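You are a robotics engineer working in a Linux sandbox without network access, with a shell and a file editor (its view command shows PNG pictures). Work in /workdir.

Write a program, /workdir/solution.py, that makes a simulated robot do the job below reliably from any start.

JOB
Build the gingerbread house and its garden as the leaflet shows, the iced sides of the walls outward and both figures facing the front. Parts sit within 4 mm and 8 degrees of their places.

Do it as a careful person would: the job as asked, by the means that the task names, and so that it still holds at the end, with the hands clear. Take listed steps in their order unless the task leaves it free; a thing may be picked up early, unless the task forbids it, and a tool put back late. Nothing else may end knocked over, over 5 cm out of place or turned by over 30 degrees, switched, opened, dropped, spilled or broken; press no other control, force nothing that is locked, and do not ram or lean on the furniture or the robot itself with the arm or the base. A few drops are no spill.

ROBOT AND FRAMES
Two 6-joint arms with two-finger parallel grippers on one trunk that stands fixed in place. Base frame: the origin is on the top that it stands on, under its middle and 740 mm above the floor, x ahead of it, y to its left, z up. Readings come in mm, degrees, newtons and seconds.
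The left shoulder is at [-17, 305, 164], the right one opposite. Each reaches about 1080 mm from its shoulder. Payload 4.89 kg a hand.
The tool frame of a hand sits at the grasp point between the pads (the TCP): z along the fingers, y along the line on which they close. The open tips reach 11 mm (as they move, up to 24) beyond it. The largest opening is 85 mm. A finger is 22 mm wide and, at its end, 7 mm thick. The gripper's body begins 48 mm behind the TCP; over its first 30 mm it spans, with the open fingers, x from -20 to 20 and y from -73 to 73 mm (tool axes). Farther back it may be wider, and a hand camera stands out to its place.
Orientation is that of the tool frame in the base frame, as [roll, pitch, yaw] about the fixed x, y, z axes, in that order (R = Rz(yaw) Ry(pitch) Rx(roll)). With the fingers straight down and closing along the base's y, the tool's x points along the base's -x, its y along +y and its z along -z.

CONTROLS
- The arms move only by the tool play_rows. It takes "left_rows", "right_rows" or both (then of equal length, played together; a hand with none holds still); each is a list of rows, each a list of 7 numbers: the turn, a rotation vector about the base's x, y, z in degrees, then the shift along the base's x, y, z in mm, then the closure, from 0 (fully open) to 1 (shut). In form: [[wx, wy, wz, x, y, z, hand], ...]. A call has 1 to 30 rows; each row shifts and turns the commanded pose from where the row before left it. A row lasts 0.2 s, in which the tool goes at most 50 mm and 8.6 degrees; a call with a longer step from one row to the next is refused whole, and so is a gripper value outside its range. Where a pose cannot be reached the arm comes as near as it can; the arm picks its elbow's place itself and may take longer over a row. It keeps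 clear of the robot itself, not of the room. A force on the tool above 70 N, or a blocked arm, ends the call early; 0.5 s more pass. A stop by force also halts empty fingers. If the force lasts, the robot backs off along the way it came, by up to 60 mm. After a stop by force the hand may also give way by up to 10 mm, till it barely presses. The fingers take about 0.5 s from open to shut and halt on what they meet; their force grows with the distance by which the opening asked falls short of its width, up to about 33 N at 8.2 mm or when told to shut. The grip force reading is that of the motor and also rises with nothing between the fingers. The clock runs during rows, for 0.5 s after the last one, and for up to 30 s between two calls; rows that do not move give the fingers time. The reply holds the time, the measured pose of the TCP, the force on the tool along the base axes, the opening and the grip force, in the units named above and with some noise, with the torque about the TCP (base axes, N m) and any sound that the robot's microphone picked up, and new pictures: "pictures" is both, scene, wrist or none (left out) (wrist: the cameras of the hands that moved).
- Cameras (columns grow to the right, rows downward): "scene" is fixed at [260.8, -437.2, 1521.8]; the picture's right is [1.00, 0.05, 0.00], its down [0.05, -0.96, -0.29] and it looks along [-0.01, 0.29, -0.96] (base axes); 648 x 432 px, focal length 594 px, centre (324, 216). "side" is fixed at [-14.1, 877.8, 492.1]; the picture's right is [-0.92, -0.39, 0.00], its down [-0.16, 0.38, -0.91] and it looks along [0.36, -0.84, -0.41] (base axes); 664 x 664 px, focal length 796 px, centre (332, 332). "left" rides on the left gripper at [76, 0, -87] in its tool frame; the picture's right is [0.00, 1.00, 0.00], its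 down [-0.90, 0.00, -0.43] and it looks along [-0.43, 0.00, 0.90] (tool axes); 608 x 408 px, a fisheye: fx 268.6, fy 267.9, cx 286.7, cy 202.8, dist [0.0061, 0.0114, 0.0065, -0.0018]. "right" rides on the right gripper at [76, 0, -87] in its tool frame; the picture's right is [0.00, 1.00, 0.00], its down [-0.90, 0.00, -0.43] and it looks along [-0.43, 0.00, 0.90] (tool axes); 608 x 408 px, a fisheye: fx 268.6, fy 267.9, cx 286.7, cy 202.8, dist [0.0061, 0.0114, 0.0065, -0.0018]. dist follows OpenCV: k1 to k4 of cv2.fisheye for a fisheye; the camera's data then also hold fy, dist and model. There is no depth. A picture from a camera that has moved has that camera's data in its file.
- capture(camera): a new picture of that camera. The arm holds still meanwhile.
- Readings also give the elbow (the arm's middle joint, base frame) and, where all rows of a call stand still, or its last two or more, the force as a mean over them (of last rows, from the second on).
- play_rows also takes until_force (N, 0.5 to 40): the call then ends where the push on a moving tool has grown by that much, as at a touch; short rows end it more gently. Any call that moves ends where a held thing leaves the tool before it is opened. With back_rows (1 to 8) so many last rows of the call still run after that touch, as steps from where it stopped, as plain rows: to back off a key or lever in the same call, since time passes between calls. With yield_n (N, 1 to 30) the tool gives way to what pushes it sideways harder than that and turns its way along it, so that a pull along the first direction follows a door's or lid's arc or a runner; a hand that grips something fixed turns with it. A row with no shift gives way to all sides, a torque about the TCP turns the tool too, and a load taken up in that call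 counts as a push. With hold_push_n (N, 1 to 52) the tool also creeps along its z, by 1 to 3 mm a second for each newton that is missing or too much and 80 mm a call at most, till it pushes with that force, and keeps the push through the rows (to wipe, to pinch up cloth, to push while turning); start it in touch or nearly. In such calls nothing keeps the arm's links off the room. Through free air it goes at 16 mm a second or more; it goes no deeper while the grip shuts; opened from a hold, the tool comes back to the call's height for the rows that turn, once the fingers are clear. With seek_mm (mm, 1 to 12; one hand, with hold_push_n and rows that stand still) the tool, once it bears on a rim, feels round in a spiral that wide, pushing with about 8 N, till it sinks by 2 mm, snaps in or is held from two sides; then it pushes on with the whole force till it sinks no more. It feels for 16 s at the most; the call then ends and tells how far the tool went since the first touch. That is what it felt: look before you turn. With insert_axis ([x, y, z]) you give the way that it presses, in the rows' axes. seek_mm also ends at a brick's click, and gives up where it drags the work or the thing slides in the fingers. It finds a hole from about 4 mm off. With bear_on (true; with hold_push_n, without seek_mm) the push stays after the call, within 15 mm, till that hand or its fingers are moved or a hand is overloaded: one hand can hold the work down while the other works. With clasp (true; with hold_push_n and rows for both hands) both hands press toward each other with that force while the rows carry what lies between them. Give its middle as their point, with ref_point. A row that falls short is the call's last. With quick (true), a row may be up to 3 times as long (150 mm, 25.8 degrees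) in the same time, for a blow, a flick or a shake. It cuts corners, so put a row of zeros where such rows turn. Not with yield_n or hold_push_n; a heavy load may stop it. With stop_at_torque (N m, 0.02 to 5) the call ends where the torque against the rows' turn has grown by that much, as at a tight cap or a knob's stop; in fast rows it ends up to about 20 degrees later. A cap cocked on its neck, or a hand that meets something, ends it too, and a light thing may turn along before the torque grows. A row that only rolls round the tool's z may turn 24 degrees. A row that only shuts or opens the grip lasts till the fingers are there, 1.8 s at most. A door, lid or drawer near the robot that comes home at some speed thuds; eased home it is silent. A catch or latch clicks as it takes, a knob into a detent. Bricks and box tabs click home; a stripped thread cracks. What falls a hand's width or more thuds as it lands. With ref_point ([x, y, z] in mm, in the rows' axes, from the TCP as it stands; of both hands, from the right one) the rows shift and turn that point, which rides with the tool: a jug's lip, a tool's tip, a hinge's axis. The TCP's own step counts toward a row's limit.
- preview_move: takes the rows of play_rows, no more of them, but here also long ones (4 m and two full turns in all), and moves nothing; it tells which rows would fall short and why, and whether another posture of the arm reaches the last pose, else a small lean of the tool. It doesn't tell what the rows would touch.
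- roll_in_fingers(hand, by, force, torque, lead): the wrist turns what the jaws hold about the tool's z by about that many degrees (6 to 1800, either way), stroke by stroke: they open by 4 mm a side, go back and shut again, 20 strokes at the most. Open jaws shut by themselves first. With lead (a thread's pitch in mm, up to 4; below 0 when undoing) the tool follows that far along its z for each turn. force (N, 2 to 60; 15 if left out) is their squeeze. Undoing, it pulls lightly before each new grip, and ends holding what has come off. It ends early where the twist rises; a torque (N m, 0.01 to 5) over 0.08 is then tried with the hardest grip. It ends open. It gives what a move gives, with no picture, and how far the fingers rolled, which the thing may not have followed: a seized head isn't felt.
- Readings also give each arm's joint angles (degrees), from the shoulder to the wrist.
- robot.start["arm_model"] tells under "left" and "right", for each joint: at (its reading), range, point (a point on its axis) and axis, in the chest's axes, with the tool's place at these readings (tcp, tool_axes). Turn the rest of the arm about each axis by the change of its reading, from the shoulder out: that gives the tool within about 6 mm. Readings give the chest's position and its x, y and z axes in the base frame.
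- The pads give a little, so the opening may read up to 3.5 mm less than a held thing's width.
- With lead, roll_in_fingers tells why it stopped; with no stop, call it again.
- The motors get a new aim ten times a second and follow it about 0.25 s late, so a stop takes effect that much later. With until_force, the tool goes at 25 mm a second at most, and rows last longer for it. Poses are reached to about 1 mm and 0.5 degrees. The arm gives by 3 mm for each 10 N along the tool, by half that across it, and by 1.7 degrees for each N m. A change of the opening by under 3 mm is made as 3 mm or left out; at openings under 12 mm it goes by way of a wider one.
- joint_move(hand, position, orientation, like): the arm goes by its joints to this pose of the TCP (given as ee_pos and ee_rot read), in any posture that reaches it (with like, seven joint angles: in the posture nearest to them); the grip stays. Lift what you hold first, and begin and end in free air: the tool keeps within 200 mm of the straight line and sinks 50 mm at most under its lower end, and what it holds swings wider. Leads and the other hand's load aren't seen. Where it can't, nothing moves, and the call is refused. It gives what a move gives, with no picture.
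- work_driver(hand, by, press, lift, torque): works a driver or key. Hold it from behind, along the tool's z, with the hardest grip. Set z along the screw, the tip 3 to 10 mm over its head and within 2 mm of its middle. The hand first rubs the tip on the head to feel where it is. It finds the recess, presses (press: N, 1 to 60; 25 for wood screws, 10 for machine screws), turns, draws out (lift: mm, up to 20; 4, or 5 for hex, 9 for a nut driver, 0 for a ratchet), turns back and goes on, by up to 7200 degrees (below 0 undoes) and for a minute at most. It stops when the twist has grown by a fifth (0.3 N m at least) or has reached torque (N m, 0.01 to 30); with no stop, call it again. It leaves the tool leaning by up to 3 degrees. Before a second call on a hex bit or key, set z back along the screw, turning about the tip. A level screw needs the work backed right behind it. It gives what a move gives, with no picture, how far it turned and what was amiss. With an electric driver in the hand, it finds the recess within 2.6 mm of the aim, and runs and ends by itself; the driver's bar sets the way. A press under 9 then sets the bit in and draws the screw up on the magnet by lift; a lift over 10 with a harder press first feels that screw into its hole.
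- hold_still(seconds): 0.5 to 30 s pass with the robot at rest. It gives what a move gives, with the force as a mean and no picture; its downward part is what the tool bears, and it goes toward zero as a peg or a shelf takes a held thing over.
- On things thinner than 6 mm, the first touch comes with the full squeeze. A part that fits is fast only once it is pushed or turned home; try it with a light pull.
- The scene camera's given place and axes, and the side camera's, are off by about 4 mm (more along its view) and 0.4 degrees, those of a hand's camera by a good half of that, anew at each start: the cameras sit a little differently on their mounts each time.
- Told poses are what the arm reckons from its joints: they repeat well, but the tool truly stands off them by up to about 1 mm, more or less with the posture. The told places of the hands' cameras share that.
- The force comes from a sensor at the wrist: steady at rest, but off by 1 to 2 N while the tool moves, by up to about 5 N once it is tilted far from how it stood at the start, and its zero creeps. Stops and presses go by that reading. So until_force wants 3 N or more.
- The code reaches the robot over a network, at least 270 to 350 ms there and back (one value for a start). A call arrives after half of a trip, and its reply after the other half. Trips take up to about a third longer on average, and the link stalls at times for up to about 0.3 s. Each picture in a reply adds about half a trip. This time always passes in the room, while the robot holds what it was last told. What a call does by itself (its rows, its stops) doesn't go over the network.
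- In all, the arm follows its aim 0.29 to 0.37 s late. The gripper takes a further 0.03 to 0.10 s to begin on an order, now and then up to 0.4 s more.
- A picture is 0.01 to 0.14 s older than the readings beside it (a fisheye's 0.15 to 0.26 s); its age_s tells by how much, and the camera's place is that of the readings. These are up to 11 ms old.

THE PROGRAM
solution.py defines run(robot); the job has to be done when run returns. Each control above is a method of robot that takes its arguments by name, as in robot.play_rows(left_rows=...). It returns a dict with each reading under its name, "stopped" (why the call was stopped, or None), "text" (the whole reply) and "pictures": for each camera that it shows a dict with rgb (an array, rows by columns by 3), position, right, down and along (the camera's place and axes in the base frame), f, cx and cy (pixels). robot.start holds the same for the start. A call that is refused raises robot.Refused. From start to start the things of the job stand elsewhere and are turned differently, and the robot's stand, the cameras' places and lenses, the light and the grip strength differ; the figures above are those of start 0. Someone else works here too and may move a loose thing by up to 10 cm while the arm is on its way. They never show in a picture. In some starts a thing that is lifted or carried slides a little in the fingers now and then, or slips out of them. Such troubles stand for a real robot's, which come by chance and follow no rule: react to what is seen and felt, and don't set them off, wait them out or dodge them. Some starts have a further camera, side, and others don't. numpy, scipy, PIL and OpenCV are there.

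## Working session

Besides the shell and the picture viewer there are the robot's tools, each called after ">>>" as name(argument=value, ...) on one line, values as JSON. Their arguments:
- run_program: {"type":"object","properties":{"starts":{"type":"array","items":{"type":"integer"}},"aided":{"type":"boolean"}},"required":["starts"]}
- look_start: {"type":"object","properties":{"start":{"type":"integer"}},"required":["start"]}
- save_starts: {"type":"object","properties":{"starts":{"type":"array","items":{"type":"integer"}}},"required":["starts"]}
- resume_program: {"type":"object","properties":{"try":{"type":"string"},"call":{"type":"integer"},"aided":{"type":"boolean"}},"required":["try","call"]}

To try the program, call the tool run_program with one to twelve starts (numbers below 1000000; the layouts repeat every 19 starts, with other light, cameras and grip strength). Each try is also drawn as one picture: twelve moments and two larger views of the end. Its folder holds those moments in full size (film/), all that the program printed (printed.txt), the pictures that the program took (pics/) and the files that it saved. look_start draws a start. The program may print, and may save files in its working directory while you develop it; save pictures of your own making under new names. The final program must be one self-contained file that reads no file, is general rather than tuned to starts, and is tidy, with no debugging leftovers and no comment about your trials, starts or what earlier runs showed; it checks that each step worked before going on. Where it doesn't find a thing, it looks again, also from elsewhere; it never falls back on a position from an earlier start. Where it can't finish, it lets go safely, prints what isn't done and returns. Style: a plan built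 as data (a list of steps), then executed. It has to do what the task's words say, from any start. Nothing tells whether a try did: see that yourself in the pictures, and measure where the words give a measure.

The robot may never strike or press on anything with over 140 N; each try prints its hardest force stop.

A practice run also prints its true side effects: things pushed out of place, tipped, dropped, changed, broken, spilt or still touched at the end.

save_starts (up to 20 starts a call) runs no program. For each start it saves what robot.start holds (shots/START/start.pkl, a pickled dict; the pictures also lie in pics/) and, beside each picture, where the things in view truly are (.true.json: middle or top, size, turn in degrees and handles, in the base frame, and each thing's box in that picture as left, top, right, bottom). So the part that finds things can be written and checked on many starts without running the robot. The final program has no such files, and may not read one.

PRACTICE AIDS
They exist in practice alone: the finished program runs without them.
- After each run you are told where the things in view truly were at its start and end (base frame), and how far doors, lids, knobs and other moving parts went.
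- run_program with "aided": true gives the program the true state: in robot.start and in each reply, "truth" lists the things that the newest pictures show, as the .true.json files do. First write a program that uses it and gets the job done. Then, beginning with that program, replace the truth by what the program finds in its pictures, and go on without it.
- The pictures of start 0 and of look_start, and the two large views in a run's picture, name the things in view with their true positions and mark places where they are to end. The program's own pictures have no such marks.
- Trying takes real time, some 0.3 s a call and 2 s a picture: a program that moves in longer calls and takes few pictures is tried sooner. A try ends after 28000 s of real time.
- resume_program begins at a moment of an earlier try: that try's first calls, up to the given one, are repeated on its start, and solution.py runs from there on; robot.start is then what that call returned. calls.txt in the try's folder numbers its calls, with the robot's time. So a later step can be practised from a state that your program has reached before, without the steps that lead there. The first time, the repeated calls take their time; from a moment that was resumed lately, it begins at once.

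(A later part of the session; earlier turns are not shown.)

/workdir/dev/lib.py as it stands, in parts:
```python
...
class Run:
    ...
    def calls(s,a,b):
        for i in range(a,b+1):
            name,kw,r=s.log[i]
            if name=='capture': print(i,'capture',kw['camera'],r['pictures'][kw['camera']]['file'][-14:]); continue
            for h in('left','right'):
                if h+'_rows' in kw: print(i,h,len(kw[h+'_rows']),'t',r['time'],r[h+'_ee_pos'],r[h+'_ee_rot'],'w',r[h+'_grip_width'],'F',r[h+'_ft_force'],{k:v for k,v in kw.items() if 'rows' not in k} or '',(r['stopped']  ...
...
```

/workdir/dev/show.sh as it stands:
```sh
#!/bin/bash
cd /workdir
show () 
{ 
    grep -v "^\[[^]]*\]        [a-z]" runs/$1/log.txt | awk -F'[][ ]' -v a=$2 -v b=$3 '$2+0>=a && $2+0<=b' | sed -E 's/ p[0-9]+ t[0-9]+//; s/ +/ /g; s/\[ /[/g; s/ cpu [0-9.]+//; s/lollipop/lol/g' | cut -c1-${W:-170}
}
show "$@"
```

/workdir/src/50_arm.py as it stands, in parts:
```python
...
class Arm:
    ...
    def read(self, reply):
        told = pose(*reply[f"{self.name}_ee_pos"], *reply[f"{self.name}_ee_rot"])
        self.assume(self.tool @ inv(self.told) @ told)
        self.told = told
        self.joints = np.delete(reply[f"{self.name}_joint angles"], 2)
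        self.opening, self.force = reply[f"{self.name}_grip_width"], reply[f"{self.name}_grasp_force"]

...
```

```bash
cd /workdir; dev/show.sh 019_start42 88 100 | cut -c1-260; python3 dev/track.py 019_start42 0 60 135 2>&1 | tail -20; cat dev/track.py; cat dev/lib.py
```

```text
[88] fit 2 board 0.90/2283 [-0.1 0.1 0. -0. -0. 0. ]; gable 0.74/359
[88] held [0. 0. 0. 0.3 -0.1 0.1] w 6.7 3.2 on board [0.1 -11.2 28.2 0.5 -0.1 -0. ]
[89] felt [0.7, 0.3, 2.5]
[91] fit 2 board 0.88/2232 [0. -0.1 0. 0. -0. -0. ]; gable 0.75/364
[91] held [0.1 0. -0.1 -0.1 0.3 0.1] w 6.7 2.2 on board [0.3 -12.2 11.8 0. -0.1 -0.1]
[95] fit 2 board 0.91/2275 [0.1 0.1 -0. 0. -0. 0. ]; gable 0.88/231 [0.5 0.4 -0.2 0.1 -0.1 -0.1]; gable 0.76/345
[95] placed front gable off by [0.5 0.4 -0.2 0.1 -0.1 -0.1]
[95] STEP left wall 0
[95] chose left wall [266.2 72.4 12. -0. -0. 93.2] cost 3.2
[95] pick left wall [300.9 -70.3 7.9 0. -0. -89.9] grip 0 tilt 0 tool in part [0. -0. 59.9 180. 0. -0. ]
[99] fit 1 board 0.84/424 [0.1 0.3 0. -0. 0. 0. ]; tray 0.66/566 [0.7 0.1 -0. -0. 0. -0.1]; wall 0.91/89 [0.1 -0.2 0.1 -0.1 0.2 0.2]
64:0.3(0.70) 65:1.3(0.83) 68:-0.1(0.75) 69:0.9(0.87) 83:-0.2(0.92) 85:-0.2(0.86) 87:-0.2(0.92) 88:-0.2(0.86) 90:-0.2(0.92) 91:-0.3(0.85) 94:-0.2(0.92) 95:-0.3(0.87) 99:0.1(0.88) 101:-0.8(0.72) 107:-0.3(0.92) 109:-0.1(0.72) 111:-0.2(0.91) 112:-0.1(0.71) 114:-0.4(0.90) 115:-0.1(0.70) 118:5.6(0.58) 121:5.3(0.58) 124:5.0(0.89) 125:5.4(0.57)
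exec(open('/workdir/dev/lib.py').read())
# track.py RUN STEPINDEX first last : how a built part stands in each close picture
R=Run(sys.argv[1]); step=PLAN[int(sys.argv[2])]; out=[]
for c in range(int(sys.argv[3]),min(int(sys.argv[4]),len(R.log))):
    if R.log[c][0]!='capture': continue
    B=state_bodies(R.state(c)); bd=next(b for b in B if b.name=='board'); P=bd.world@step.place
    part=min((b for b in B if b.name==step.kind.name),key=lambda b:norm(b.world[:3,3]-P[:3,3]))
    eye=np.array(R.log[c][2]['pictures'][R.log[c][1]['camera']]['position'])
    if norm(part.world[:3,3]-P[:3,3])>8 or norm(eye-P[:3,3])>330: continue
    v=R.view(c); fit([v],B,[bd],{v.hand:HAND_SLOP})
    m=settle([v],B,part,part,[(P@pose(roll=a),0) for a in(0,-5,5)],(0.5,0.5,0.3,3,0.3,0.5))
    if m.expected>60: out.append(f'{c}:{twist_of(inv(P)@part.local)[3]:.1f}({m.share:.2f})')
print(*out)
import sys, json, glob, pickle, os, time
for f in sorted(glob.glob('/workdir/src/*.py')):
    exec(compile(open(f).read(), f, 'exec'))
def loadpic(path):
    d=json.load(open(path[:-4]+'.json')); d['rgb']=cv2.imread(path)[...,::-1].copy(); return d
def pics(run,cam=''):
    return sorted(glob.glob(f'{run}/pics/*{cam}.png'),key=lambda f:(int(os.path.basename(f).split('_')[0]),f))
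def save(path,rgb):
    k=min(1,1500/max(rgb.shape)); rgb=cv2.resize(rgb,None,fx=k,fy=k,interpolation=cv2.INTER_AREA) if k<1 else rgb
    cv2.imwrite(path,np.ascontiguousarray(np.clip(rgb,0,255).astype(np.uint8)[...,::-1]))
def grid(ims,n):
    h=max(i.shape[0] for i in ims); w=max(i.shape[1] for i in ims)
    ims=[np.pad(i,((0,h-i.shape[0]),(0,w-i.shape[1]),(0,0))) for i in ims]
    while len(ims)%n: ims.append(np.zeros_like(ims[0]))
    return np.vstack([np.hstack(ims[i:i+n]) for i in range(0,len(ims),n)])
def rect(view,T,x0,x1,y0,y1,res,step=10,plane='xy'):
    u,v=np.meshgrid(np.arange(x0,x1,res),np.arange(y1,y0,-res))
    P=np.stack([u,v,0*u],-1) if plane=='xy' else np.stack([u,0*u,v],-1)
    px=view.project(apply(T,P)).astype(np.float32)
    im=np.clip(cv2.remap(view.rgb,px[...,0],px[...,1],cv2.INTER_CUBIC),0,255).astype(np.uint8)
    if step:
        for x in range(int(np.ceil(x0/step))*step,int(x1),step):
            a=int(round((x-x0)/res)); cv2.putText(im,str(x),(a-10,12),0,0.33,(0,0,0),1)
            for y in range(int(np.floor(y1/step))*step,int(y0),-step): cv2.circle(im,(a,int(round((y1-y)/res))),1,(255,0,255),-1)
        for y in range(int(np.floor(y1/step))*step,int(y0),-step): cv2.putText(im,str(y),(2,int((y1-y)/res)+4),0,0.33,(0,0,0),1)
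    return im
def overlay(view,bodies,show,k=3,crop=True,spacing=3.0,pad=15):
    im=np.clip(cv2.resize(view.rgb,None,fx=k,fy=k,interpolation=cv2.INTER_CUBIC),0,255).astype(np.uint8); allp=[]
    for b in show:
        e=Edges(view,b,bodies,spacing); e.match(1.5); px,_=e.locate(); allp.append(px)
        for p,w,m in zip(px,e.weights,e.misses()):
            q=((p+0.5)*k-0.5)*16
            cv2.circle(im,(int(q[0]),int(q[1])),16,(0,200,0) if w>0 and abs(m)<0.6 else (255,255,0) if w>0 else (255,0,255),-1,cv2.LINE_AA,4)
    allp=np.concatenate(allp)
    if crop and len(allp):
        lo=np.maximum(allp.min(0)-pad,0).astype(int)*k; hi=(allp.max(0)+pad).astype(int)*k; im=im[lo[1]:hi[1],lo[0]:hi[0]]
    return im
def render(view,bodies,s=1):
    h,w=view.rgb.shape[:2]; px=np.stack(np.meshgrid(np.arange(0,w,s),np.arange(0,h,s)),-1).astype(float)
    return view.draw(bodies,px)[0]
def show6(T): 
    return np.r_[T[:3,3],Rotation.from_matrix(T[:3,:3]).as_euler('xyz',degrees=True)].round(2)
np.set_printoptions(suppress=True,linewidth=200)
def recorded(run):
    """the log of a run, with the pictures put back"""
    log=pickle.load(open(run+'/rec.pkl','rb'))
    for name,kw,r in log[1:]:
        pass
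    files=[f for f in pics(run)][len(log[0][2]['pictures']):]; k=0
    for name,kw,r in log[1:]:
        for c,p in r.get('pictures',{}).items():
            assert c in files[k],(c,files[k]); p['file']=files[k]; k+=1
    return log
def withrgb(p): return {**p,'rgb':cv2.imread(p['file'])[...,::-1].copy()}
class _R: pass
def views_of(run,mounts=None):
    log=recorded(run); rb=_R(); rb.start=log[0][2]; L,R=Arm(rb,'left',[]),Arm(rb,'right',[]); L.other,R.other=R,L; A={'left':L,'right':R}; V=[]
    for i,(name,kw,r) in enumerate(log[1:],1):
        if name=='capture':
            a=A[kw['camera']]; v=View(withrgb(r['pictures'][a.name]),a.hand,a.mount,np.concatenate([a.balls(),a.other.balls(),MAST])); v.call=i; V.append(v)
        for a in A.values():
            if a.name+'_ee_pos' in r and a.name+'_rows' in kw: a.read(r)
    return V,A,log
def survey_run(s): return glob.glob(f'/workdir/runs/00[45]_start{s}')[0]
def fixed_view(p,balls=None):
    u,_,vt=np.linalg.svd(np.array([p['right'],p['down'],p['along']]).T); T=np.eye(4); T[:3,:3]=u@vt; T[:3,3]=p['position']
    return View(p,Body('h',None,T),Body('m',None,np.eye(4)),MAST if balls is None else balls)
def shape_fit(P,make,items,names,reach=2.0,iters=3,extra=None,sigma=1.0):
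    """items: (view, body, bodies, make-args)"""
    extra=extra or {}
    for it in range(iters+1):
        cache={}
        for v,b,bodies,arg in items:
            if arg not in cache:
                S=make(P,*arg); shape=Shape(S)
                cache[arg]=shape,np.array([(np.concatenate([t.points[s.edges[:,:2]] for s,t in zip(S,make({**P,n:P[n]+0.01},*arg))])-shape.ends)/0.01 for n in names])
            b.shape=cache[arg][0]
        if it==iters: break
        col={b:len(names)+6*i for i,b in enumerate(extra)}; N=len(names)+6*len(extra); Js=[];rs=[];ws=[]
        for v,b,bodies,arg in items:
            D=cache[arg][1]; e=Edges(v,b,bodies,3.0); e.match(reach); sl=e.slopes()
            d=D[:,e.edge,0]*(1-e.fraction[:,None])+D[:,e.edge,1]*e.fraction[:,None]
            J=np.zeros((len(e.points),N)); J[:,:len(names)]=np.einsum('pnk,nk->np',d,sl[0][1][:,:3])
            for l,j in sl:
                if l in col: J[:,col[l]:col[l]+6]+=j
            Js.append(J);rs.append(e.misses());ws.append(e.weights)
        J=np.concatenate(Js);r=np.concatenate(rs);w=np.concatenate(ws); x=np.zeros(N)
        sp=np.maximum(np.concatenate([np.ones(len(names))*sigma,*extra.values()]),1e-4)
        for sc in (reach*.8,reach*.5,0.7,0.7):
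            ww=w/(1+((r+J@x)/sc)**2)**2
            x=np.linalg.solve(J.T@(J*ww[:,None])+np.diag(sp**-2.),-J.T@(ww*r))
        for i,n in enumerate(names): P[n]+=x[i]
        for b in extra: b.local=b.local@twisted(x[col[b]:col[b]+6])
    print('fit',len(r),(w>0).mean().round(2),np.median(np.abs((r+J@x)[w>0])).round(3),{k:round(float(P[k]),1) for k in names})
def run3_views(idx):
    run='/workdir/runs/003_start17'; log=json.load(open(run+'/log.json')); P=pics(run)[4:]
    M={'left':Body('m',None,CAMERA_MOUNT@pose(2.08,.27,-3,-.14,0,-.14)),'right':Body('m',None,CAMERA_MOUNT@pose(1.87,1.14,3.09,-.11,-.09,.13))}
    def tool(i,h):
        k=h[0].upper(); T=np.eye(4);T[:3,3]=log[i][k][0];T[:3,:3]=log[i][k][1];return T
    V=[]
    for i in idx:
        balls=np.concatenate([carried(tool(i,h)[None],hand_balls(log[i][h[0].upper()][2]))[0] for h in M]); h=log[i]['cam']
        V.append(View(loadpic(P[i]),Body('h',None,tool(i,h)),M[h],balls))
    return V
SHAPES=None
def state_bodies(st):
    global SHAPES
    if SHAPES is None:
        SHAPES={k.name:k for k in globals().values() if isinstance(k,Kind)}; SHAPES['board']=board_shape(); SHAPES['leaflet']=leaflet_shape(); SHAPES[1]=tray_shape(1); SHAPES[-1]=tray_shape(-1)
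    B=[]; nt=0
    for n,T,par in st['bodies']:
        if n=='tray': s=SHAPES[(-1,1)[nt]]; nt+=1
        else: s=SHAPES[n]
        b=Body(n,s.shape,T,None,s) if isinstance(s,Kind) else Body(n,s,T); b.par=par; B.append(b)
    return B
class Run:
    def __init__(s,name):
        s.dir=glob.glob(f'/workdir/runs/{name}')[0]; s.log=recorded(s.dir); s.states=pickle.load(open(s.dir+'/states.pkl','rb'))
    def state(s,call): return next((st for st in s.states if st['call']>=call),s.states[-1])
    def arms(s,call):
        rb=_R(); rb.start=s.log[0][2]; L,R=Arm(rb,'left',[]),Arm(rb,'right',[]); L.other,R.other=R,L; A={'left':L,'right':R}
        for name,kw,r in s.log[1:call+1]:
            for a in A.values():
                if a.name+'_ee_pos' in r and a.name+'_rows' in kw: a.read(r)
        return A
    def view(s,call):
        name,kw,r=s.log[call]; assert name=='capture',name; A=s.arms(call); a=A[kw['camera']]; st=s.state(call); a.mount.local=st['mounts'][a.name]
        for x in A.values():
            if gap(x.tool,st['tools'][x.name])[0]<3: x.hand.local=st['tools'][x.name]
        return View(withrgb(r['pictures'][a.name]),a.hand,a.mount,np.concatenate([a.balls(),a.other.balls(),MAST]))
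    def show(s,call,names,k=3,pad=15,near=None):
        v=s.view(call); B=state_bodies(s.state(call)); bd=next(b for b in B if b.name=='board')
        sel=[b for b in B if any(n in b.name for n in names) and (b.par in('hand','board') or b.name=='board' or near=='all')]
        return overlay(v,B,sel,k=k,pad=pad)
    def calls(s,a,b):
        for i in range(a,b+1):
            name,kw,r=s.log[i]
            if name=='capture': print(i,'capture',kw['camera'],r['pictures'][kw['camera']]['file'][-14:]); continue
            for h in('left','right'):
                if h+'_rows' in kw: print(i,h,len(kw[h+'_rows']),'t',r['time'],r[h+'_ee_pos'],r[h+'_ee_rot'],'w',r[h+'_grip_width'],'F',r[h+'_ft_force'],{k:v for k,v in kw.items() if 'rows' not in k} or '',(r['stopped'] or '')[:30])
def row_tools(T,rows):
    out=[]; T=T.copy()
    for row in rows:
        T=T.copy(); T[:3,:3]=Rotation.from_rotvec(row[:3],degrees=True).as_matrix()@T[:3,:3]; T[:3,3]+=row[3:6]; out.append(T)
    return np.array(out)
def best_faces(runs,name,side=-1,n=4,pars=('hand','board','tray',None),axis=1):
    """views that show a part's face best: (quality, run, call, index of body)"""
    out=[]
    for R in runs:
        for c,(nm,kw,r) in enumerate(R.log):
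            if nm!='capture': continue
            st=R.state(c)
            if st['call']-c>3 or st['call']<c: continue
            p=r['pictures'][kw['camera']]; eye=np.array(p['position'])
            for k,(bn,T,par) in enumerate(st['bodies']):
                if bn==name and par in pars:
                    d=eye-apply(T,[0,0,30] if axis==1 else [0,0,0]); 
                    if unit(-d)@p['along']>0.8: out.append((side*unit(d)@T[:3,axis]/norm(d)**2*1e4,R,c,k))
    return sorted(out,key=lambda o:-o[0])[:n]
def items_for(runs,name,limit={},pars=('board','tray'),dist=270,nominal=True,every=1,play=(0.6,0.3,0.2,0.3,0.1,0.3)):
    items=[]; extra={}
    for R in runs:
        shared={}
        for c,(nm,kw,r) in enumerate(R.log):
            if nm!='capture' or c>limit.get(R.dir.split('/')[-1],1e9): continue
            st=R.state(c)
            if st['call']-c>3 or st['call']<c: continue
            p=r['pictures'][kw['camera']]; eye=np.array(p['position']); v=None
            for k,(bn,T,par) in enumerate(st['bodies']):
                d=apply(T,[0,0,20])-eye
                if bn==name and par in pars and norm(d)<dist and unit(d)@p['along']>0.6:
                    if v is None:
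                        v=R.view(c); B=state_bodies(st); G=[b for b in B if b.name in('board','tray') and norm(b.world[:2,3]-T[:2,3])<200]
                        if G: fit([v],B,G,{v.hand:HAND_SLOP})
                    b=B[k]
                    if par=='board':
                        bd=next(x for x in B if x.name=='board'); s=min((s for s in PLAN if s.kind.name==name),key=lambda s:norm((bd.world@s.place)[:3,3]-T[:3,3]))
                        if nominal: b.local=bd.world@s.place
                    items.append((v,b,B,())); extra[b]=play
    items=items[::every]
    return items,{it[1]:extra[it[1]] for it in items}
```

```bash
cd /workdir; cat > tmp/q.py <<'E'
exec(open('/workdir/dev/lib.py').read())
R=Run('019_start42'); R.calls(108,126)
for c in (116,):
    print(np.round(R.log[c][1]['left_rows'],2)); print(R.log[c][2]['text'][:900])
E
OMP_NUM_THREADS=1 python3 tmp/q.py; cat dev/z.py | head -30
```

```text
108 right 19 t 308.2 [324.3, -9.1, 63.7] [-140.0, -39.5, 87.3] w 15.7 F [4.0, -0.4, -0.4]  
109 capture right /134_right.png
110 left 9 t 313.2 [248.7, 70.5, 174.5] [179.5, 0.7, 118.3] w 6.7 F [-0.3, -0.1, 0.2] {'until_force': 4.0} 
111 capture left s/137_left.png
112 capture right /138_right.png
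113 left 26 t 321.3 [248.3, 70.4, 85.2] [179.1, 0.5, 118.3] w 6.7 F [0.5, -0.2, 0.2] {'until_force': 4.0} 
114 capture left s/140_left.png
115 capture right /141_right.png
116 left 13 t 326.9 [265.8, 70.8, 85.6] [179.4, 1.2, 93.5] w 6.7 F [-0.1, -0.4, 0.2] {'until_force': 4.0} 
117 capture left s/143_left.png
118 capture right /144_right.png
119 left 7 t 331.5 [266.0, 71.7, 71.7] [179.1, 0.9, 93.1] w 6.7 F [0.0, 0.0, 1.1] {'until_force': 4.0} 
120 capture left s/147_left.png
121 capture right /148_right.png
122 left 3 t 335.4 [266.0, 71.7, 71.6] [179.1, 0.9, 93.1] w 15.7 F [0.1, -0.1, 0.7]  
123 left 9 t 338.1 [265.5, 72.1, 117.2] [179.0, 0.9, 93.1] w 15.7 F [0.0, -0.2, 0.0]  
124 capture left s/151_left.png
125 capture right /152_right.png
126 left 12 t 344.2 [300.8, 364.7, 157.7] [179.9, 0.3, 92.1] w 15.7 F [0.0, -0.8, 0.0]  
[[-0.24 -0.11  0.04  0.14 -0.12  0.24  0.93]
 [-0.18 -0.09  0.03  0.11 -0.09  0.18  0.93]
 [-0.    0.   -2.7   1.89  0.12 -0.    0.93]
 [-0.    0.   -2.65  1.85  0.12 -0.    0.93]
 [-0.    0.   -2.59  1.81  0.12 -0.    0.93]
 [-0.    0.   -2.53  1.77  0.11 -0.    0.93]
 [-0.    0.   -2.45  1.72  0.11 -0.    0.93]
 [-0.    0.   -2.37  1.66  0.11 -0.    0.93]
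 [-0.    0.   -2.28  1.6   0.1  -0.    0.93]
 [-0.    0.   -2.17  1.52  0.1  -0.    0.93]
 [-0.    0.   -2.03  1.42  0.09 -0.    0.93]
 [-0.    0.   -1.83  1.28  0.08 -0.    0.93]
 [-0.    0.   -1.41  0.99  0.06 -0.    0.93]]
time: 326.9
left_ee_pos: [265.8, 70.8, 85.6]
left_ee_rot: [179.4, 1.2, 93.5]
left_ft_force: [-0.1, -0.4, 0.2]
left_wrist_torque: [0.05, 0.01, 0.01]
left_grip_width: 6.7
left_grasp_force: 3.0
left_joint angles: [39.9, -1.8, 0.0, 134.1, 133.6, 89.5, -46.5]
left_elbow: [45.0, 423.0, 588.9]
right_ee_pos: [324.4, -9.2, 63.7]
right_ee_rot: [-140.0, -39.5, 87.3]
right_ft_force: [4.2, -0.2, -0.7]
right_wrist_torque: [0.01, 0.42, 0.24]
right_grip_width: 15.7
right_grasp_force: 0.1
right_joint angles: [19.1, 20.5, 0.0, 119.0, 104.3, 46.3, 82.4]
right_elbow: [198.2, -365.2, 562.1]
left joints allow a turn about the tool's z of: [120.0, -220.0]
chest position: [-0.1, 0.2, 164.0]
chest axes: [[1.0, 0.0, 0.0], [0.0, 1.0, 0.0], [0.0, 0.0, 1.0]]
exec(open('/workdir/dev/lib.py').read())
# z.py RUN:name:call,call,... : zoomed crops round a part, no overlay
ims=[]
for arg in sys.argv[1:]:
    if '=' in arg: continue
    run,name,calls=arg.split(':'); R=Run(run); size=float(next((a[2:] for a in sys.argv if a.startswith('s=')),45))
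    for part in calls.split(','):
      for c in range(int(part.split('-')[0]),int(part.split('-')[-1])+1):
        if R.log[c][0]!='capture': continue
        v=R.view(c); B=[b for b in state_bodies(R.state(c)) if name in b.name]
        if not B: continue
        P=apply(B[0].world,B[0].shape.middle); p=v.project(P[None])[0]; s=268*size/norm(P-v.camera[:3,3]); k=300/(2*s)
        im=cv2.warpAffine(v.rgb.astype(np.float32),np.array([[k,0,150-k*p[0]],[0,k,150-k*p[1]]]),(300,300),flags=cv2.INTER_CUBIC); im=np.clip(im,0,255).astype(np.uint8)
        cv2.putText(im,f'{run[-3:]} {c}',(3,14),0,0.5,(255,0,0),1); ims.append(im)
save('/workdir/tmp/a.png',grid(ims,5))
```

```bash
cd /workdir; grep -n -E "STEP|chose|pick |SETBACK|placed|: there|: the " runs/019_start42/log.txt | sed -n '28,75p' | cut -c1-200; cat src/60_scene.py
```

```text
154:[220 p92 t584]   chose candy stick [220.1  69.7 122.   -0.    0.1 -86.7] cost 4.8 cpu 1
155:[220 p92 t584]   pick right candy stick [257.2 -98.4  13.2   0.   -0.  -90. ] grip 0 tilt 0 tool in part [  0.  -0.  21. 180.   0.  -0.]
170:[247 p102 t651]   placed candy stick off by [-0.6  0.9  0.3 -0.   0.3 -0. ]
171:[247 p102 t651] STEP left forked tree half 0
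172:[247 p102 t651]   chose left forked tree half [328.7  59.7  11.8   0.1  -0.1  93.3] cost 3.5 cpu 2
173:[247 p102 t651]   pick right forked tree half [ 301.  -155.7    8.     0.     0.   -90.1] grip 0 tilt 0 tool in part [  0.   -0.   61.9 180.    0.   -0. ]
187:[273 p112 t719]   placed left forked tree half off by [-0.3  0.1 -0.   0.2  0.2  0. ]
188:[273 p112 t719] STEP right forked tree half 0
189:[273 p112 t719]   chose right forked tree half [113.   48.   12.   -0.1   0.1 -86.8] cost 4.2 cpu 0
190:[273 p112 t719]   pick left forked tree half [298.  448.    8.2   0.   -0.1 -87.9] grip 0 tilt 0 tool in part [ -0.    0.   61.9 180.    0.  180. ]
201:[295 p118 t782]    stopped: stopped in row 7 (left hand): the force on the tool changed by as much as was asked; the commanded pose now lies on the row's line, as far along as the tool got [0.5, -
205:[299 p120 t790]    stopped: stopped in row 8 (left hand): the force on the tool changed by as much as was asked; the commanded pose now lies on the row's line, as far along as the tool got [0.0, 0
209:[303 p122 t798]    stopped: stopped in row 9 (left hand): the force on the tool changed by as much as was asked; the commanded pose now lies on the row's line, as far along as the tool got [0.1, -
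213:[306 p124 t804] SETBACK the forked tree half does not go into its place
222:[319 p127 t837] STEP right forked tree half 1
232:[335 p135 t881]   placed right forked tree half off by [ 0.9  0.3 -0.8  0.3  0.2  0.1]
233:[335 p135 t881] STEP left pointed tree half 0
234:[335 p135 t881]   chose left pointed tree half [ 329.    59.6   12.    -0.1   -0.1 -176.7] cost 5.0 cpu 2
235:[335 p135 t881]   pick right pointed tree half [ 347.1 -204.8    8.1    0.1    0.   -90.1] grip 0 tilt 0 tool in part [  0.   -0.   86.9 180.    0.   -0. ]
245:[352 p141 t933]    stopped: stopped in row 20 (right hand): the force on the tool changed by as much as was asked; the commanded pose now lies on the row's line, as far along as the tool got [0.4,
249:[358 p145 t942]   placed left pointed tree half off by [-0.   0.1  0.7 -0.1 -0.1 -0.8]
250:[358 p145 t942] STEP right pointed tree half 0
251:[358 p145 t942]   chose right pointed tree half [ 112.8   47.8   12.3   -0.1   -0.1 -176.7] cost 5.5 cpu 1
252:[358 p145 t942]   pick left pointed tree half [342.  500.9   8.1   0.   -0.1 -87.9] grip 0 tilt 0 tool in part [ -0.    0.   86.9 180.    0.  180. ]
257:[367 p147 t965] STEP right pointed tree half 1
267:[381 p155 t989]   placed rack off by [-0.7  0.3 -0.1  0.4  0.1 -0.2]
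268:[381 p155 t989] STEP right pointed tree half 2
269:[381 p155 t989]   chose right pointed tree half [ 112.8   47.8   12.3   -0.1   -0.1 -176.7] cost 5.1 cpu 1
270:[381 p155 t989]   pick left pointed tree half [298.4 449.4   8.    0.5   0.1 -88.2] grip 0 tilt 0 tool in part [ -0.    0.   86.9 180.    0.  180. ]
275:[390 p157 t1008] STEP right pointed tree half 3
285:[407 p165 t1055]   placed rack off by [ 0.5  0.5 -0.2  0.1 -0.5 -0.5]
286:[407 p165 t1055] STEP right pointed tree half 4
287:[407 p165 t1055]   chose right pointed tree half [ 112.8   47.8   12.3   -0.1   -0.1 -176.7] cost 5.5 cpu 1
288:[407 p165 t1055]   pick left pointed tree half [297.6 449.2   7.9   0.1  -0.5  91.5] grip 0 tilt 0 tool in part [  0.   -0.   86.9 180.    0.   -0. ]
295:[423 p167 t1095] STEP right pointed tree half 5
305:[439 p175 t1129]   placed rack off by [-0.8 -0.2 -0.4  0.   0.4 -0.4]
306:[439 p175 t1129] STEP right pointed tree half 6
307:[439 p175 t1129]   chose right pointed tree half [ 112.8   47.8   12.3   -0.1   -0.1 -176.7] cost 5.4 cpu 1
308:[439 p175 t1129]   pick left pointed tree half [297.8 449.1   7.7   0.    0.4 -88.4] grip 0 tilt 0 tool in part [ -0.    0.   86.9 180.    0.  180. ]
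313:[449 p177 t1158] STEP right pointed tree half 7
323:[463 p185 t1179]   placed rack off by [ 1.1  0.9  0.3  0.5 -0.2  1.1]
324:[463 p185 t1179] STEP right pointed tree half 8
325:[463 p185 t1179]   chose right pointed tree half [ 112.8   47.8   12.3   -0.1   -0.1 -176.7] cost 5.2 cpu 1
326:[463 p185 t1179]   pick left pointed tree half [299.  447.6   8.4   0.6  -0.3 -86.9] grip 0 tilt 1 tool in part [  0.   -0.   85.9 180.    0.   -0. ]
332:[479 p187 t1224] STEP right pointed tree half 9
342:[493 p195 t1249]   placed rack off by [-0.1 -0.  -0.4  0.2  0.4 -0.9]
343:[493 p195 t1249] STEP right pointed tree half 10
344:[493 p195 t1249]   chose right pointed tree half [ 112.8   47.8   12.3   -0.1   -0.1 -176.7] cost 5.3 cpu 1
# ----------------------------------------------------------------------------
# The scene: what stands where, and how it is found
# ----------------------------------------------------------------------------

HAND_SLOP = (0.35, 0.35, 0.35, 0.08, 0.08, 0.08)
MOUNT_PLAY = (3, 3, 3, 0.2, 0.2, 0.2)
LEVEL_PLAY = (10, 10, 0, 0, 0, 5)
NUDGE = (1.5, 1.5, 0.1, 0.03, 0.03, 0.6)
SURVEY_HEIGHT = 480.0
SURVEY_SPOTS = [(280, 430, 0), (280, -230, 0), (380, 0, 180), (380, 190, 180)]


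def ray_from(azimuth, elevation):
    return -pose(pitch=-elevation, yaw=azimuth)[:3, 0]


SIGHT_RAYS = np.array([ray_from(a, e) for e in (22, 33, 45, 58, 72) for a in range(0, 360, 15)])
VANTAGES = np.array(list(itertools.product(range(len(SIGHT_RAYS)), (190, 225, 270, 320), range(0, 360, 45), (14, 24))))
VANTAGE_TOOLS = np.array([facing(np.zeros(3), SIGHT_RAYS[index], *rest) for index, *rest in VANTAGES])


def part_of(kind, local=None, parent=None):
    return Body(kind.name, kind.shape, local, parent, kind)


def resting_poses(kind):
    return [raised(rest, level) for rest in kind.rests for level in (0, TRAY_TOP, RAIL_TOP - 4)]


def loose_play(kind):
    """How far a part may be off a resting pose where it has fallen. A round part has no spin to speak of."""
    return np.sign(kind.play) * (5, 5, 5, 8, 8, 8)


class Scene:
    def __init__(self, robot):
        self.robot, self.bodies, self.calibrated = robot, [], False
        self.arms = left, right = Arm(robot, "left", self.bodies), Arm(robot, "right", self.bodies)
        left.other, right.other = right, left
        self.random = np.random.default_rng(0)
        self.board = Body("board", board_shape())
        self.leaflet = Body("leaflet", leaflet_shape())
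        self.trays = {side: Body("tray", tray_shape(side)) for side in (-1, 1)}
        self.parts, self.unsure = [], set()
        for side, tray in self.trays.items():
            racked = {"gable": GABLE, "wall": WALL, "forked": FORKED, "pointed": POINTED, "fence": FENCE,
                      "figure": SNOWMAN if side > 0 else MAN}
            self.parts += [part_of(racked[name], pose(side * x, y, TRAY_TOP), tray) for name, (x, y, _) in RACKS.items()]
        self.parts += map(part_of, (ROOF, ROOF, STICK, ORANGE_LOLLIPOP, PURPLE_LOLLIPOP))

    def measure(self, views, play, also=(), reaches=(7, 4, 2.5, 1.5)):
        """Fits the frames in `play`, and the hands with them; the bodies in `also` are matched, too."""
        hands = {frame: HAND_SLOP for frame in [*(view.hand for view in views), *(arm.hand for arm in self.arms)]}
        return fit(views, self.bodies, [body for body in [*play, *also] if body.shape], {**hands, **play}, reaches)

    def ground_near(self, part):
        return {body: NUDGE for body in (self.board, *self.trays.values()) if norm(body.world[:2, 3] - part.world[:2, 3]) < 220}

    def overview(self, spread):
        """Pictures of the whole table from above, taken by the hands that are empty."""
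        views = []
        for x, y, roll in SURVEY_SPOTS:
            target = self.random.normal([x, y, 0], [spread, spread, 0])
            goal = facing(target, unit(self.random.normal(-UP, spread / 300)), SURVEY_HEIGHT - spread, roll)
            for arm in sorted(self.arms, key=lambda arm: arm.side * (100 - y)):
                displace = spread > 0 or not arm.other.load
                if not arm.load and arm.room(joints_at(arm.side, goal, JOINT_RESERVE), WIDE_OPEN, alone=displace)[0] > 0:
                    arm.travel(goal)
                    arm.open_to(WIDE_OPEN)
                    views.append(arm.look())
                    arm.open_to(AJAR)
                    break
        return views

    def seek(self, views, body):
        """Searches the pictures for the body: first where such a thing is likeliest, then everywhere."""
        area, facing_robot = WORK_AREA.copy(), (-132, -47)
        if body.kind:
            return search(views, self.bodies, body, resting_poses(body.kind), loose_play(body.kind))
        if body is self.leaflet:
            area[0, 0] = 300
        elif body is not self.board:
            area[int(body is self.trays[1]), 1] = self.board.world[1, 3]
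        likeliest = [] if body is self.board else [(facing_robot, area)]
        return any(search(views, self.bodies, body, [pose()], LEVEL_PLAY, *where)
                   for where in [*likeliest, ((0, 360), WORK_AREA)])

    def is_gone(self, views, part):
        """Whether the part is plainly missing from its place in these pictures, and in closer ones too."""
        local = part.local
        match = fit(views, self.bodies, [part], {part: np.multiply(part.kind.play, 0.5)})[part]
        part.local = local
        if not match.absent:
            return False
        if close := self.close_views(part):
            match = self.measure(close, {**self.ground_near(part), part: part.kind.play})[part]
            part.local = local
        return match.absent

    def survey(self, views):
        """Brings all that isn't in a hand up to date from these pictures. Returns what is not found."""
        lost = []
        for body in (self.board, *self.trays.values(), self.leaflet):
            if body in self.bodies and not fit(views, self.bodies, [body], {body: np.multiply(NUDGE, 3)})[body].missing:
                continue
            newcomers = [] if body in self.bodies else family_of(body, self.parts)
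            self.bodies += newcomers
            if not self.seek(views, body):
                lost.append(body)
                self.bodies[:] = [other for other in self.bodies if other not in newcomers]
                if body is self.board:
                    break
            elif body is self.board:
                mounts = {arm.mount: MOUNT_PLAY for arm in self.arms if arm.mount.local is CAMERA_MOUNT}
                fit(views, self.bodies, [body], {body: np.multiply(NUDGE, 2), **mounts})
        held = [arm.load for arm in self.arms]
        for part in sorted(self.parts, key=lambda part: part in self.bodies) if not lost else ():
            if part in self.bodies:
                if part in held or not self.is_gone(views, part):
                    continue
                self.bodies.remove(part)
            if self.seek(views, part):
                self.bodies.append(part)
                self.unsure.add(part)
            else:
                lost.append(part)
        return lost

    def take_stock(self):
        """Looks the table over, from new places as long as something is not found. Returns the last pictures."""
        unknown = Body("unknown", Shape([block((260, 800), (-700, 700), (0, 275), ROOM)]), pose())
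        for spread in (0, 30, 50):
            self.bodies += [] if self.leaflet in self.bodies else [unknown]
            try:
                views = self.overview(spread)
            finally:
                self.bodies[:] = [body for body in self.bodies if body is not unknown]
            lost = self.survey(views) if views else [self.board]
            if not lost:
                break
        for body in lost:
            if not body.kind:
                raise Setback(f"the {body.name} is not to be found")
        return views

    def calibrate(self, views):
        """Finds how the cameras sit on the hands, from close pictures of the board."""
        corners = apply(self.board.world, list(itertools.product((-110, 0, 110), (-80, 0, 80), [RAIL_TOP + 2])))
        for arm in self.arms:
            arm.other.park(joints_at(arm.side, facing(corners.mean(0), -UP, 250, 0)))
            close = []
            for _ in range(3):
                close += self.watch(arm, corners, close)
            views = views + close
        for _ in range(2):
            things = {body: np.multiply(NUDGE, 2) for body in (self.board, *self.trays.values())}
            hands = {view.hand: HAND_SLOP for view in views}
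            fit(views, self.bodies, things, {**things, **hands, **{arm.mount: MOUNT_PLAY for arm in self.arms}})
        self.calibrated = True

    def sight(self, points, views, blockers, subject):
        """How much each of the sight rays tells of the points, besides what the given pictures show."""
        middle = points.mean(0)
        toward = unit(middle - 230 * SIGHT_RAYS[:, None] - points).reshape(-1, 3)
        origins = np.tile(points, (len(SIGHT_RAYS), 1)) + 5 * toward
        along = toward @ blockers[:, :3].T - (toward * origins).sum(1)[:, None]
        beside = (blockers[:, :3] ** 2).sum(1) - 2 * origins @ blockers[:, :3].T + (origins ** 2).sum(1)[:, None] - along ** 2
        clear = ~((along > 0) & (along < 200) & (beside < blockers[:, 3] ** 2)).any(1)
        for body in self.bodies:
            if body is not subject:
                clear &= body.shape.cast(apply(inv(body.world), origins), toward @ body.world[:3, :3])[0] > 230
        taken = [unit(middle - view.camera[:3, 3]) for view in views]
        worth = []
        for ray, seen in zip(SIGHT_RAYS, clear.reshape(len(SIGHT_RAYS), -1)):
            offsets = np.cross(points - middle, ray) * seen[:, None]
            spread = np.linalg.svd(offsets, compute_uv=False) @ [1, 2, 0] * math.sqrt(seen.mean())
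            worth.append(spread * min([0.8, *(norm(np.cross(ray, other)) for other in taken)]))
        return np.array(worth) / (max(worth) + 1e-9)

    def watch(self, arm, points, views=(), busy=()):
        """Looks at the points from a new side, clear of the poses that the other hand will be `busy` in.

        Returns a list with the picture, or an empty one if there is no place to look from."""
        tools = VANTAGE_TOOLS.copy()
        tools[:, :3, 3] += points.mean(0)
        joints = joints_at(arm.side, tools, JOINT_RESERVE)
        index, distance, _, _ = VANTAGES.T
        score = self.sight(points, views, arm.other.balls(), arm.other.load)[index] * (185 / distance) ** 0.7
        score *= (1 - np.abs(joints - arm.joints).max(1) / 1200) * np.interp(joints[:, 0], [50, 90], [1, 0.5])
        order = np.argsort(-score)[:np.count_nonzero(score > 0)]
        others = np.vstack([arm.other.joints, *(joints_at(arm.other.side, tool) for tool in busy)])
        others = others[~np.isnan(others[:, 0])]

        def free():
            for batch in np.array_split(order, len(order) // 80 + 1):
                batch = batch[arm.room_to_other(joints[batch], others) > TRAVEL_ROOM]
                yield from batch[arm.room(joints[batch]) > TRAVEL_ROOM + 6][:2]

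        for choice in itertools.islice(free(), 6):
            if (way := arm.route(joints[choice])) is not None:
                arm.follow(way)
                return [arm.look()]
        return []

    def close_views(self, part):
        """Up to two pictures of the part, from different sides."""
        views = []
        for arm in sorted(self.arms, key=lambda arm: -arm.side * part.world[1, 3]):
            for attempt in range(3):
                if len(views) < min(attempt + 1, 2) and not arm.load:
                    if attempt > len(views):
                        arm.other.park()
                    views += self.watch(arm, apply(part.world, part.shape.outline), views)
        return views

    def inspect(self, part):
        """Finds from close pictures just how a loose part lies, and which face it shows."""
        views, world, parent = self.close_views(part), part.world, part.parent
        if not views:
            return
        middle, play = pose(*part.shape.middle), loose_play(part.kind)
        jolts = self.random.normal(0, play, (8, 6)) * np.linspace(0, 1.3, 8)[:, None]
        starts = [(world @ pose(yaw=flip) @ middle @ twisted(jolt) @ inv(middle), flip / 90) for jolt in jolts for flip in (0, 180)]
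        evidence = [Evidence(view, [body for body in self.bodies if body is not part]) for view in views]
        area = world[:2, 3] + [[-50], [50]]
        starts += [(T, 4) for T in candidates(evidence, part, self.bodies, resting_poses(part.kind), (0, 360), area, 8)]
        settle(views, self.bodies, part, part, starts, play)
        part.put(part.world, parent if part.shape.alike(part.world, world, 8, 12) else None)
        if self.measure(views, {**self.ground_near(part), part: part.kind.play})[part].missing:
            self.bodies.remove(part)
            raise Setback(f"the {part.name} is not where it seemed to be")
        self.unsure.remove(part)
```

```bash
cd /workdir; cat src/40_robot.py | sed -n 1,144p; cat dev/rec.py | head -80
```

```text
# ----------------------------------------------------------------------------
# The robot: kinematics, and rows of (x, y, z, radius) balls that stand for its parts
# ----------------------------------------------------------------------------

SHOULDER = np.array([60.0, 420.0, 164.0])
UPPER_ARM, FOREARM, WRIST_OFFSET, WRIST_LINK, HAND_LENGTH = 425.0, 392.0, 134.0, 100.0, 242.0
JOINT_LOW = np.array([-166.0, -91.0, 14.0, -61.0, 16.0, -168.0])
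JOINT_HIGH = np.array([166.0, 106.0, 158.4, 268.0, 164.0, 168.0])
JOINT_RESERVE = np.array([6.0, 6.0, 2.0, 6.0, 6.0, 6.0])  # kept in planning, for corrections on the way
CAMERA_MOUNT = pose(76, 0, -87.4, -25.5, 0, 90)
PARKS = np.array([(-58.0, -26, 102, 76, 90, -58), (0, -40, 95, 55, 90, 0), (70, -25, 75, 50, 90, 0)])
WIDE_OPEN, AJAR = 85.0, 23.0


def about(axis, degrees):
    """A stack of rotation matrices about one axis."""
    c, s = np.cos(np.radians(degrees)), np.sin(np.radians(degrees))
    R = np.tile(np.eye(3), (len(c), 1, 1))
    i, j = (axis + 1) % 3, (axis + 2) % 3
    R[:, i, i], R[:, i, j], R[:, j, i], R[:, j, j] = c, -s, s, c
    return R


def joints_at(side, tools, reserve=0.0):
    """Joint angles for a stack of tool poses; not a number where a pose is out of reach."""
    mirror = np.diag([1.0, side, 1.0, 1.0])
    tools = mirror @ np.reshape(tools, (-1, 4, 4)) @ mirror
    wrist = tools[:, :3, 3] - HAND_LENGTH * tools[:, :3, 2] - SHOULDER
    with np.errstate(invalid="ignore"):
        swing = np.degrees(np.arctan2(wrist[:, 1], wrist[:, 0]) + np.arcsin(WRIST_OFFSET / norm(wrist[:, :2])))
        swing = (swing + 180) % 360 - 180
        back = about(2, -swing)
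        R, wrist = back @ tools[:, :3, :3], np.einsum("kij,kj->ki", back, wrist)
        lean, bend = np.degrees(np.arctan2(-R[:, 0, 2], -R[:, 2, 2])), np.degrees(np.arccos(-R[:, 1, 2]))
        wrist = wrist - WRIST_LINK * about(1, lean)[:, :, 0]
        elbow = np.arccos((wrist[:, 0] ** 2 + wrist[:, 2] ** 2 - UPPER_ARM ** 2 - FOREARM ** 2) / (2 * UPPER_ARM * FOREARM))
        lift = np.arctan2(wrist[:, 0], wrist[:, 2]) - np.arctan2(FOREARM * np.sin(elbow), UPPER_ARM + FOREARM * np.cos(elbow))
        rest = about(0, 90 - bend) @ about(1, -lean) @ R @ FINGERS_DOWN[:3, :3]
        lift, elbow, roll = np.degrees([lift, elbow, np.arctan2(rest[:, 1, 0], rest[:, 0, 0])])
        joints = np.stack([-swing, lift, elbow, lift + elbow - lean, bend, roll], axis=1)
        joints[~((joints > JOINT_LOW + reserve) & (joints < JOINT_HIGH - reserve)).all(1)] = np.nan
    return joints


def skeleton(side, joints):
    """The corner points of the arm, from its foot to its hand, and the tool's pose, for a stack of joint angles."""
    swing, lift, elbow, wrist, bend, roll = np.reshape(joints, (-1, 6)).T
    plane = about(2, -swing)
    across = plane[:, :, 1]
    leaned = plane @ about(1, lift + elbow - wrist)
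    R = leaned @ about(0, bend - 90) @ about(2, roll) @ FINGERS_DOWN[:3, :3]
    links = [0 * across + SHOULDER * [1, 1, 0], 0 * across + SHOULDER * UP, -138 * across,
             UPPER_ARM * (plane @ about(1, lift))[:, :, 2], 131 * across,
             FOREARM * (plane @ about(1, lift + elbow))[:, :, 2], (7 - WRIST_OFFSET) * across,
             WRIST_LINK * leaned[:, :, 0], 115 * R[:, :, 2]]
    points = np.cumsum(np.stack(links, axis=1), axis=1)
    tools = np.tile(np.eye(4), (len(R), 1, 1))
    tools[:, :3, :3], tools[:, :3, 3] = R, points[:, -2] + HAND_LENGTH * R[:, :, 2]
    mirror = np.diag([1.0, side, 1.0, 1.0])
    return points * [1, side, 1], mirror @ tools @ mirror


def rod(a, b, radius, count):
    return np.c_[np.linspace(a, b, count), np.full(count, radius)]


def carried(poses, balls):
    """The balls, riding with each of a stack of poses."""
    centres = balls[:, :3] @ np.swapaxes(poses[:, :3, :3], 1, 2) + poses[:, None, :3, 3]
    return np.concatenate([centres, np.broadcast_to(balls[:, 3:], (*centres.shape[:2], 1))], axis=2)


LINK_RADII = np.array([72.0, 72.0, 56.0, 68.0, 50.0, 52.0, 52.0, 46.0])
LINK_COUNTS = np.array([4, 4, 12, 4, 12, 4, 4, 5])
LINK_OF_BALL = np.repeat(np.arange(8), LINK_COUNTS)
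ALONG_LINK = np.concatenate([np.linspace(0, 1, count) for count in LINK_COUNTS])[:, None]
MAST = np.concatenate([rod((-70, 0, 60), (45, 0, 60), 45, 5), rod((-30, 0, 90), (-180, 0, 800), 26, 28),
                       rod((-130, -40, 850), (-130, 40, 850), 75, 3)])


def link_balls(points):
    centres = points[:, LINK_OF_BALL] * (1 - ALONG_LINK) + points[:, LINK_OF_BALL + 1] * ALONG_LINK
    return np.concatenate([centres, np.broadcast_to(LINK_RADII[LINK_OF_BALL, None], (*centres.shape[:2], 1))], axis=2)


def closure_for(opening):
    return float(np.interp(opening, [0, 8.9, 25.1, 42.4, 85.2], [1, 0.9, 0.7, 0.5, 0]))


@functools.lru_cache(maxsize=32)
def hand_balls(opening):
    """The gripper and its camera in the tool frame."""
    half, tip = opening / 2, finger_reach(opening)
    finger = [rod((x, half + 3.5, tip - 3.5), (x, half + 3.5, tip - 34), 3.6, 7) for x in (-7.7, -2.6, 2.6, 7.7)]
    knee = np.interp(opening, [9, 25, 85], [56.5, 59.5, 66]), np.interp(opening, [9, 25, 85], [-65, -70, -88])
    for x in (-1, 1):
        finger += [rod((9.7 * x, half + 1.4, tip - 1.4), (9.7 * x, half + 5.6, tip - 1.4), 1.5, 2),
                   rod((3.5 * x, half + 7, tip - 12), (4 * x, half + 7, tip - 38), 6.5, 6),
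                   rod((6 * x, half + 15, tip - 48), (6 * x, half + 24, tip - 51), 6.8, 3),
                   rod((6 * x, half + 26, tip - 55), (9 * x, *knee), 7.5, 8),
                   rod((12 * x, half + 8, tip - 47), (12 * x, 14, -58), 8.0, 5)]
    finger = np.concatenate(finger)
    return np.concatenate([finger, finger * [1, -1, 1, 1], rod((0, -48, -74), (0, 48, -74), 15, 2),
                           rod((0, -22, -72), (0, 22, -72), 24, 4), rod((0, 0, -108), (0, 0, -130), 42, 2),
                           rod((-38, 0, -94), (-38, 0, -112), 22, 2), rod((40, 0, -120), (68, 0, -112), 14, 3),
                           rod((78, -4, -99), (78, 4, -99), 22, 2)])


def hand_bulk(opening):
    """A coarse and generous cover of the same."""
    return np.concatenate([rod((0, -opening / 2, -4), (0, opening / 2, -4), 27, 3), rod((0, -40, -62), (0, 40, -62), 38, 3),
                           rod((-15, 0, -105), (62, 0, -105), 42, 3)])


def room_among(balls, bodies, table=True, enough=30.0):
    """For each of a stack of sets of balls, the room that it keeps from the table and the bodies."""
    room = np.minimum((balls[..., 2] - balls[..., 3]).min(1), enough) if table else np.full(len(balls), enough)
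    owner, balls = np.repeat(np.arange(len(balls)), balls.shape[1]), balls.reshape(-1, 4)

    def outside(points, box):
        return norm(np.maximum(np.maximum(box.low - points, points - box.high), 0))

    low = balls[:, 2] - balls[:, 3]
    for body in bodies:
        T = body.world
        index = np.flatnonzero(low < apply(T, body.shape.middle)[2] + body.shape.radius + enough)
        points = apply(inv(T), balls[index, :3])
        near = outside(points, body.shape) - balls[index, 3] < enough
        points, index = points[near], index[near]
        for solid in body.shape.solids if len(index) else ():
            if solid.hard:
                distance = outside(points, solid)
                near = np.flatnonzero(distance - balls[index, 3] < room[owner[index]])
                beyond = (points[near] @ solid.planes[:, :3].T + solid.planes[:, 3]).max(1)
                np.minimum.at(room, owner[index[near]], np.maximum(distance[near], beyond) - balls[index[near], 3])
    return room


def room_between(these, those):
    """The same for two stacks of sets of balls."""
    offsets = these[:, :, None, :3] - those[:, None, :, :3]
    return (norm(offsets) - these[:, :, None, 3] - those[:, None, :, 3]).min((1, 2))




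import pickle, time, traceback
np.set_printoptions(suppress=True, linewidth=200)
LOGF = None
def show6(T):
    return np.r_[T[:3,3],Rotation.from_matrix(T[:3,:3]).as_euler('xyz',degrees=True)].round(1)
def LOG(*a):
    print(f'[{len(REC.log)-1} p{REC.npic} t{REC.now:.0f}]', *a, file=LOGF, flush=True)
class Recorder:
    def __init__(self, robot):
        self._r = robot; self.Refused = robot.Refused; self.start = robot.start; self.log = [('start', {}, self.strip(robot.start))]; self.wall = {}; self.now = 0; self.npic = 0; self.states = []
    def strip(self, r):
        r = dict(r)
        if 'pictures' in r: r['pictures'] = {c: {k: v for k, v in p.items() if k != 'rgb'} for c, p in r['pictures'].items()}
        return r
    def __getattr__(self, name):
        def call(**kw):
            t = time.time(); r = getattr(self._r, name)(**kw); self.log.append((name, kw, self.strip(r)))
            w = self.wall.setdefault(name, [0, 0]); w[0] += 1; w[1] += time.time() - t
            self.now = r.get('time', self.now); self.npic += len(r.get('pictures', {}))
            h = 'left' if 'left_rows' in kw else 'right'
            if r.get('stopped'): LOG('   stopped:', r['stopped'], r.get(h + '_ft_force'))
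            elif 'until_force' in kw: LOG('   felt', r.get(h + '_ft_force'))
            for line in r.get('text', '').splitlines():
                if 'sound' in line.lower() or 'heard' in line.lower(): LOG('   ', line[:200])
            return r
        return call
def snapshot(self):
    return dict(call=len(REC.log) - 1, bodies=[(b.name, b.world.copy(), b.parent.name.replace('seat', 'hand') if b.parent else None) for b in self.bodies],
                mounts={a.name: a.mount.local for a in self.arms}, tools={a.name: a.tool for a in self.arms})
def _wrap(cls, name, after=None, before=None):
    f = getattr(cls, name, None)
    if f is None: return
    def g(self, *a, **k):
        t = time.process_time(); b = before(self, *a, **k) if before else None
        r = f(self, *a, **k)
        if after: after(self, r, b, time.process_time() - t, *a, **k)
        return r
    setattr(cls, name, g)
def _m0(self, views, play, *a, **k): return {b: b.local for b in play}
def _m1(self, r, b, cpu, views, play, *a, **k):
    LOG('   fit', len(views), '; '.join(f'{x.name} {r[x].share:.2f}/{r[x].expected:.0f} {twist_of(inv(b[x]) @ x.local).round(1) if x in b else ""}' for x in r if r[x].expected > 8), f'cpu {cpu:.1f}')
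    REC.states.append(snapshot(self))
_wrap(Scene, 'measure', _m1, _m0)
def _s1(self, r, b, cpu, *a, **k):
    LOG('survey lost', [x.name for x in r], f'cpu {cpu:.0f}'); REC.states.append(snapshot(self))
    for x in self.bodies:
        if not x.parent: LOG('      ', x.name, show6(x.world))
_wrap(Scene, 'survey', _s1)
_wrap(Scene, 'calibrate', lambda self, r, b, cpu, *a: LOG('mounts', [twist_of(inv(CAMERA_MOUNT) @ x.mount.local).round(2) for x in self.arms], 'board', show6(self.board.world)))
_wrap(Builder, 'carry_out', None, lambda self, step, *a: LOG('STEP', step.name, self.tries[step]))
_wrap(Builder, 'pick', None, lambda self, arm, part, grip, hold: LOG('  pick', arm.name, part.name, show6(part.world), 'grip', part.kind.grips.index(grip), 'tilt %.0f' % tilt_of(part.world @ hold), 'tool in part', show6(hold)))
def _d1(self, r, part, cpu, arm, step):
    off = min((twist_of(inv(step.place @ t) @ part.local) for t in part.shape.symmetries), key=lambda w: norm(w[3:]))
    LOG('  placed', step.name, 'off by', off.round(1))
_wrap(Builder, 'set_down', _d1, lambda self, arm, step: arm.load)
_wrap(Arm, 'open_to', lambda self, r, b, cpu, opening: self.force > 0.5 and LOG('   grip', round(opening, 2), '->', self.opening, self.force))
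def _c1(self, r, b, cpu, arm, views, doubt):
    LOG('   held', 'doubt' if doubt else '', twist_of(inv(b) @ arm.seat.local).round(1), 'w', arm.opening, arm.force, 'on board', show6(inv(self.board.world) @ arm.load.world), f'cpu {cpu:.1f}')
_wrap(Builder, 'check_load', _c1, lambda self, arm, *a: arm.seat.local)
def _cs(self, r, b, cpu, arm, views):
    LOG('   held', 'doubt', '[stem]', r, len(views), 'turned %.1f' % math.degrees(math.acos(min(1, b[:3, 2] @ arm.load.world[:3, 2]))), 'w', arm.opening, arm.force, 'on board', show6(inv(self.board.world) @ arm.load.world), f'cpu {cpu:.1f}')
_wrap(Builder, 'check_stem', _cs, lambda self, arm, *a: arm.load.world)
_wrap(Builder, 'check_lean', lambda self, r, b, cpu, part, step, views: (LOG('  LEAN', part.name, 'r %.1f z %.1f' % (norm((part.local - step.place)[:2, 3]), 0), f'{r.share:.2f}/{r.expected:.0f}', len(views)), REC.states.append(snapshot(self))))
_fs = find_stem
def find_stem(*a):
    r = _fs(*a); LOG('    lead %.1f' % r[1]); return r
_wrap(Scene, 'inspect', lambda self, r, b, cpu, part: LOG('  inspected', part.name, show6(b), '->', show6(part.world), f'cpu {cpu:.0f}'), lambda self, part: part.world)
_wrap(Planner, 'choose', lambda self, r, b, cpu, *a, **k: LOG('  chose', r[0].name, show6(self.board.world @ r[0].place), 'cost %.1f' % r[1].cost, f'cpu {cpu:.0f}'))
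_wrap(Builder, 'let_go', None, lambda self, arm: LOG('  let go'))
_init = Setback.__init__
def _si(self, *a): _init(self, *a); LOG('SETBACK', *a)
Setback.__init__ = _si
_run = run
def run(robot):
    global REC, LOGF
    LOGF = open('log.txt', 'w'); REC = Recorder(robot); t = time.time()
    try:
        _run(REC)
```

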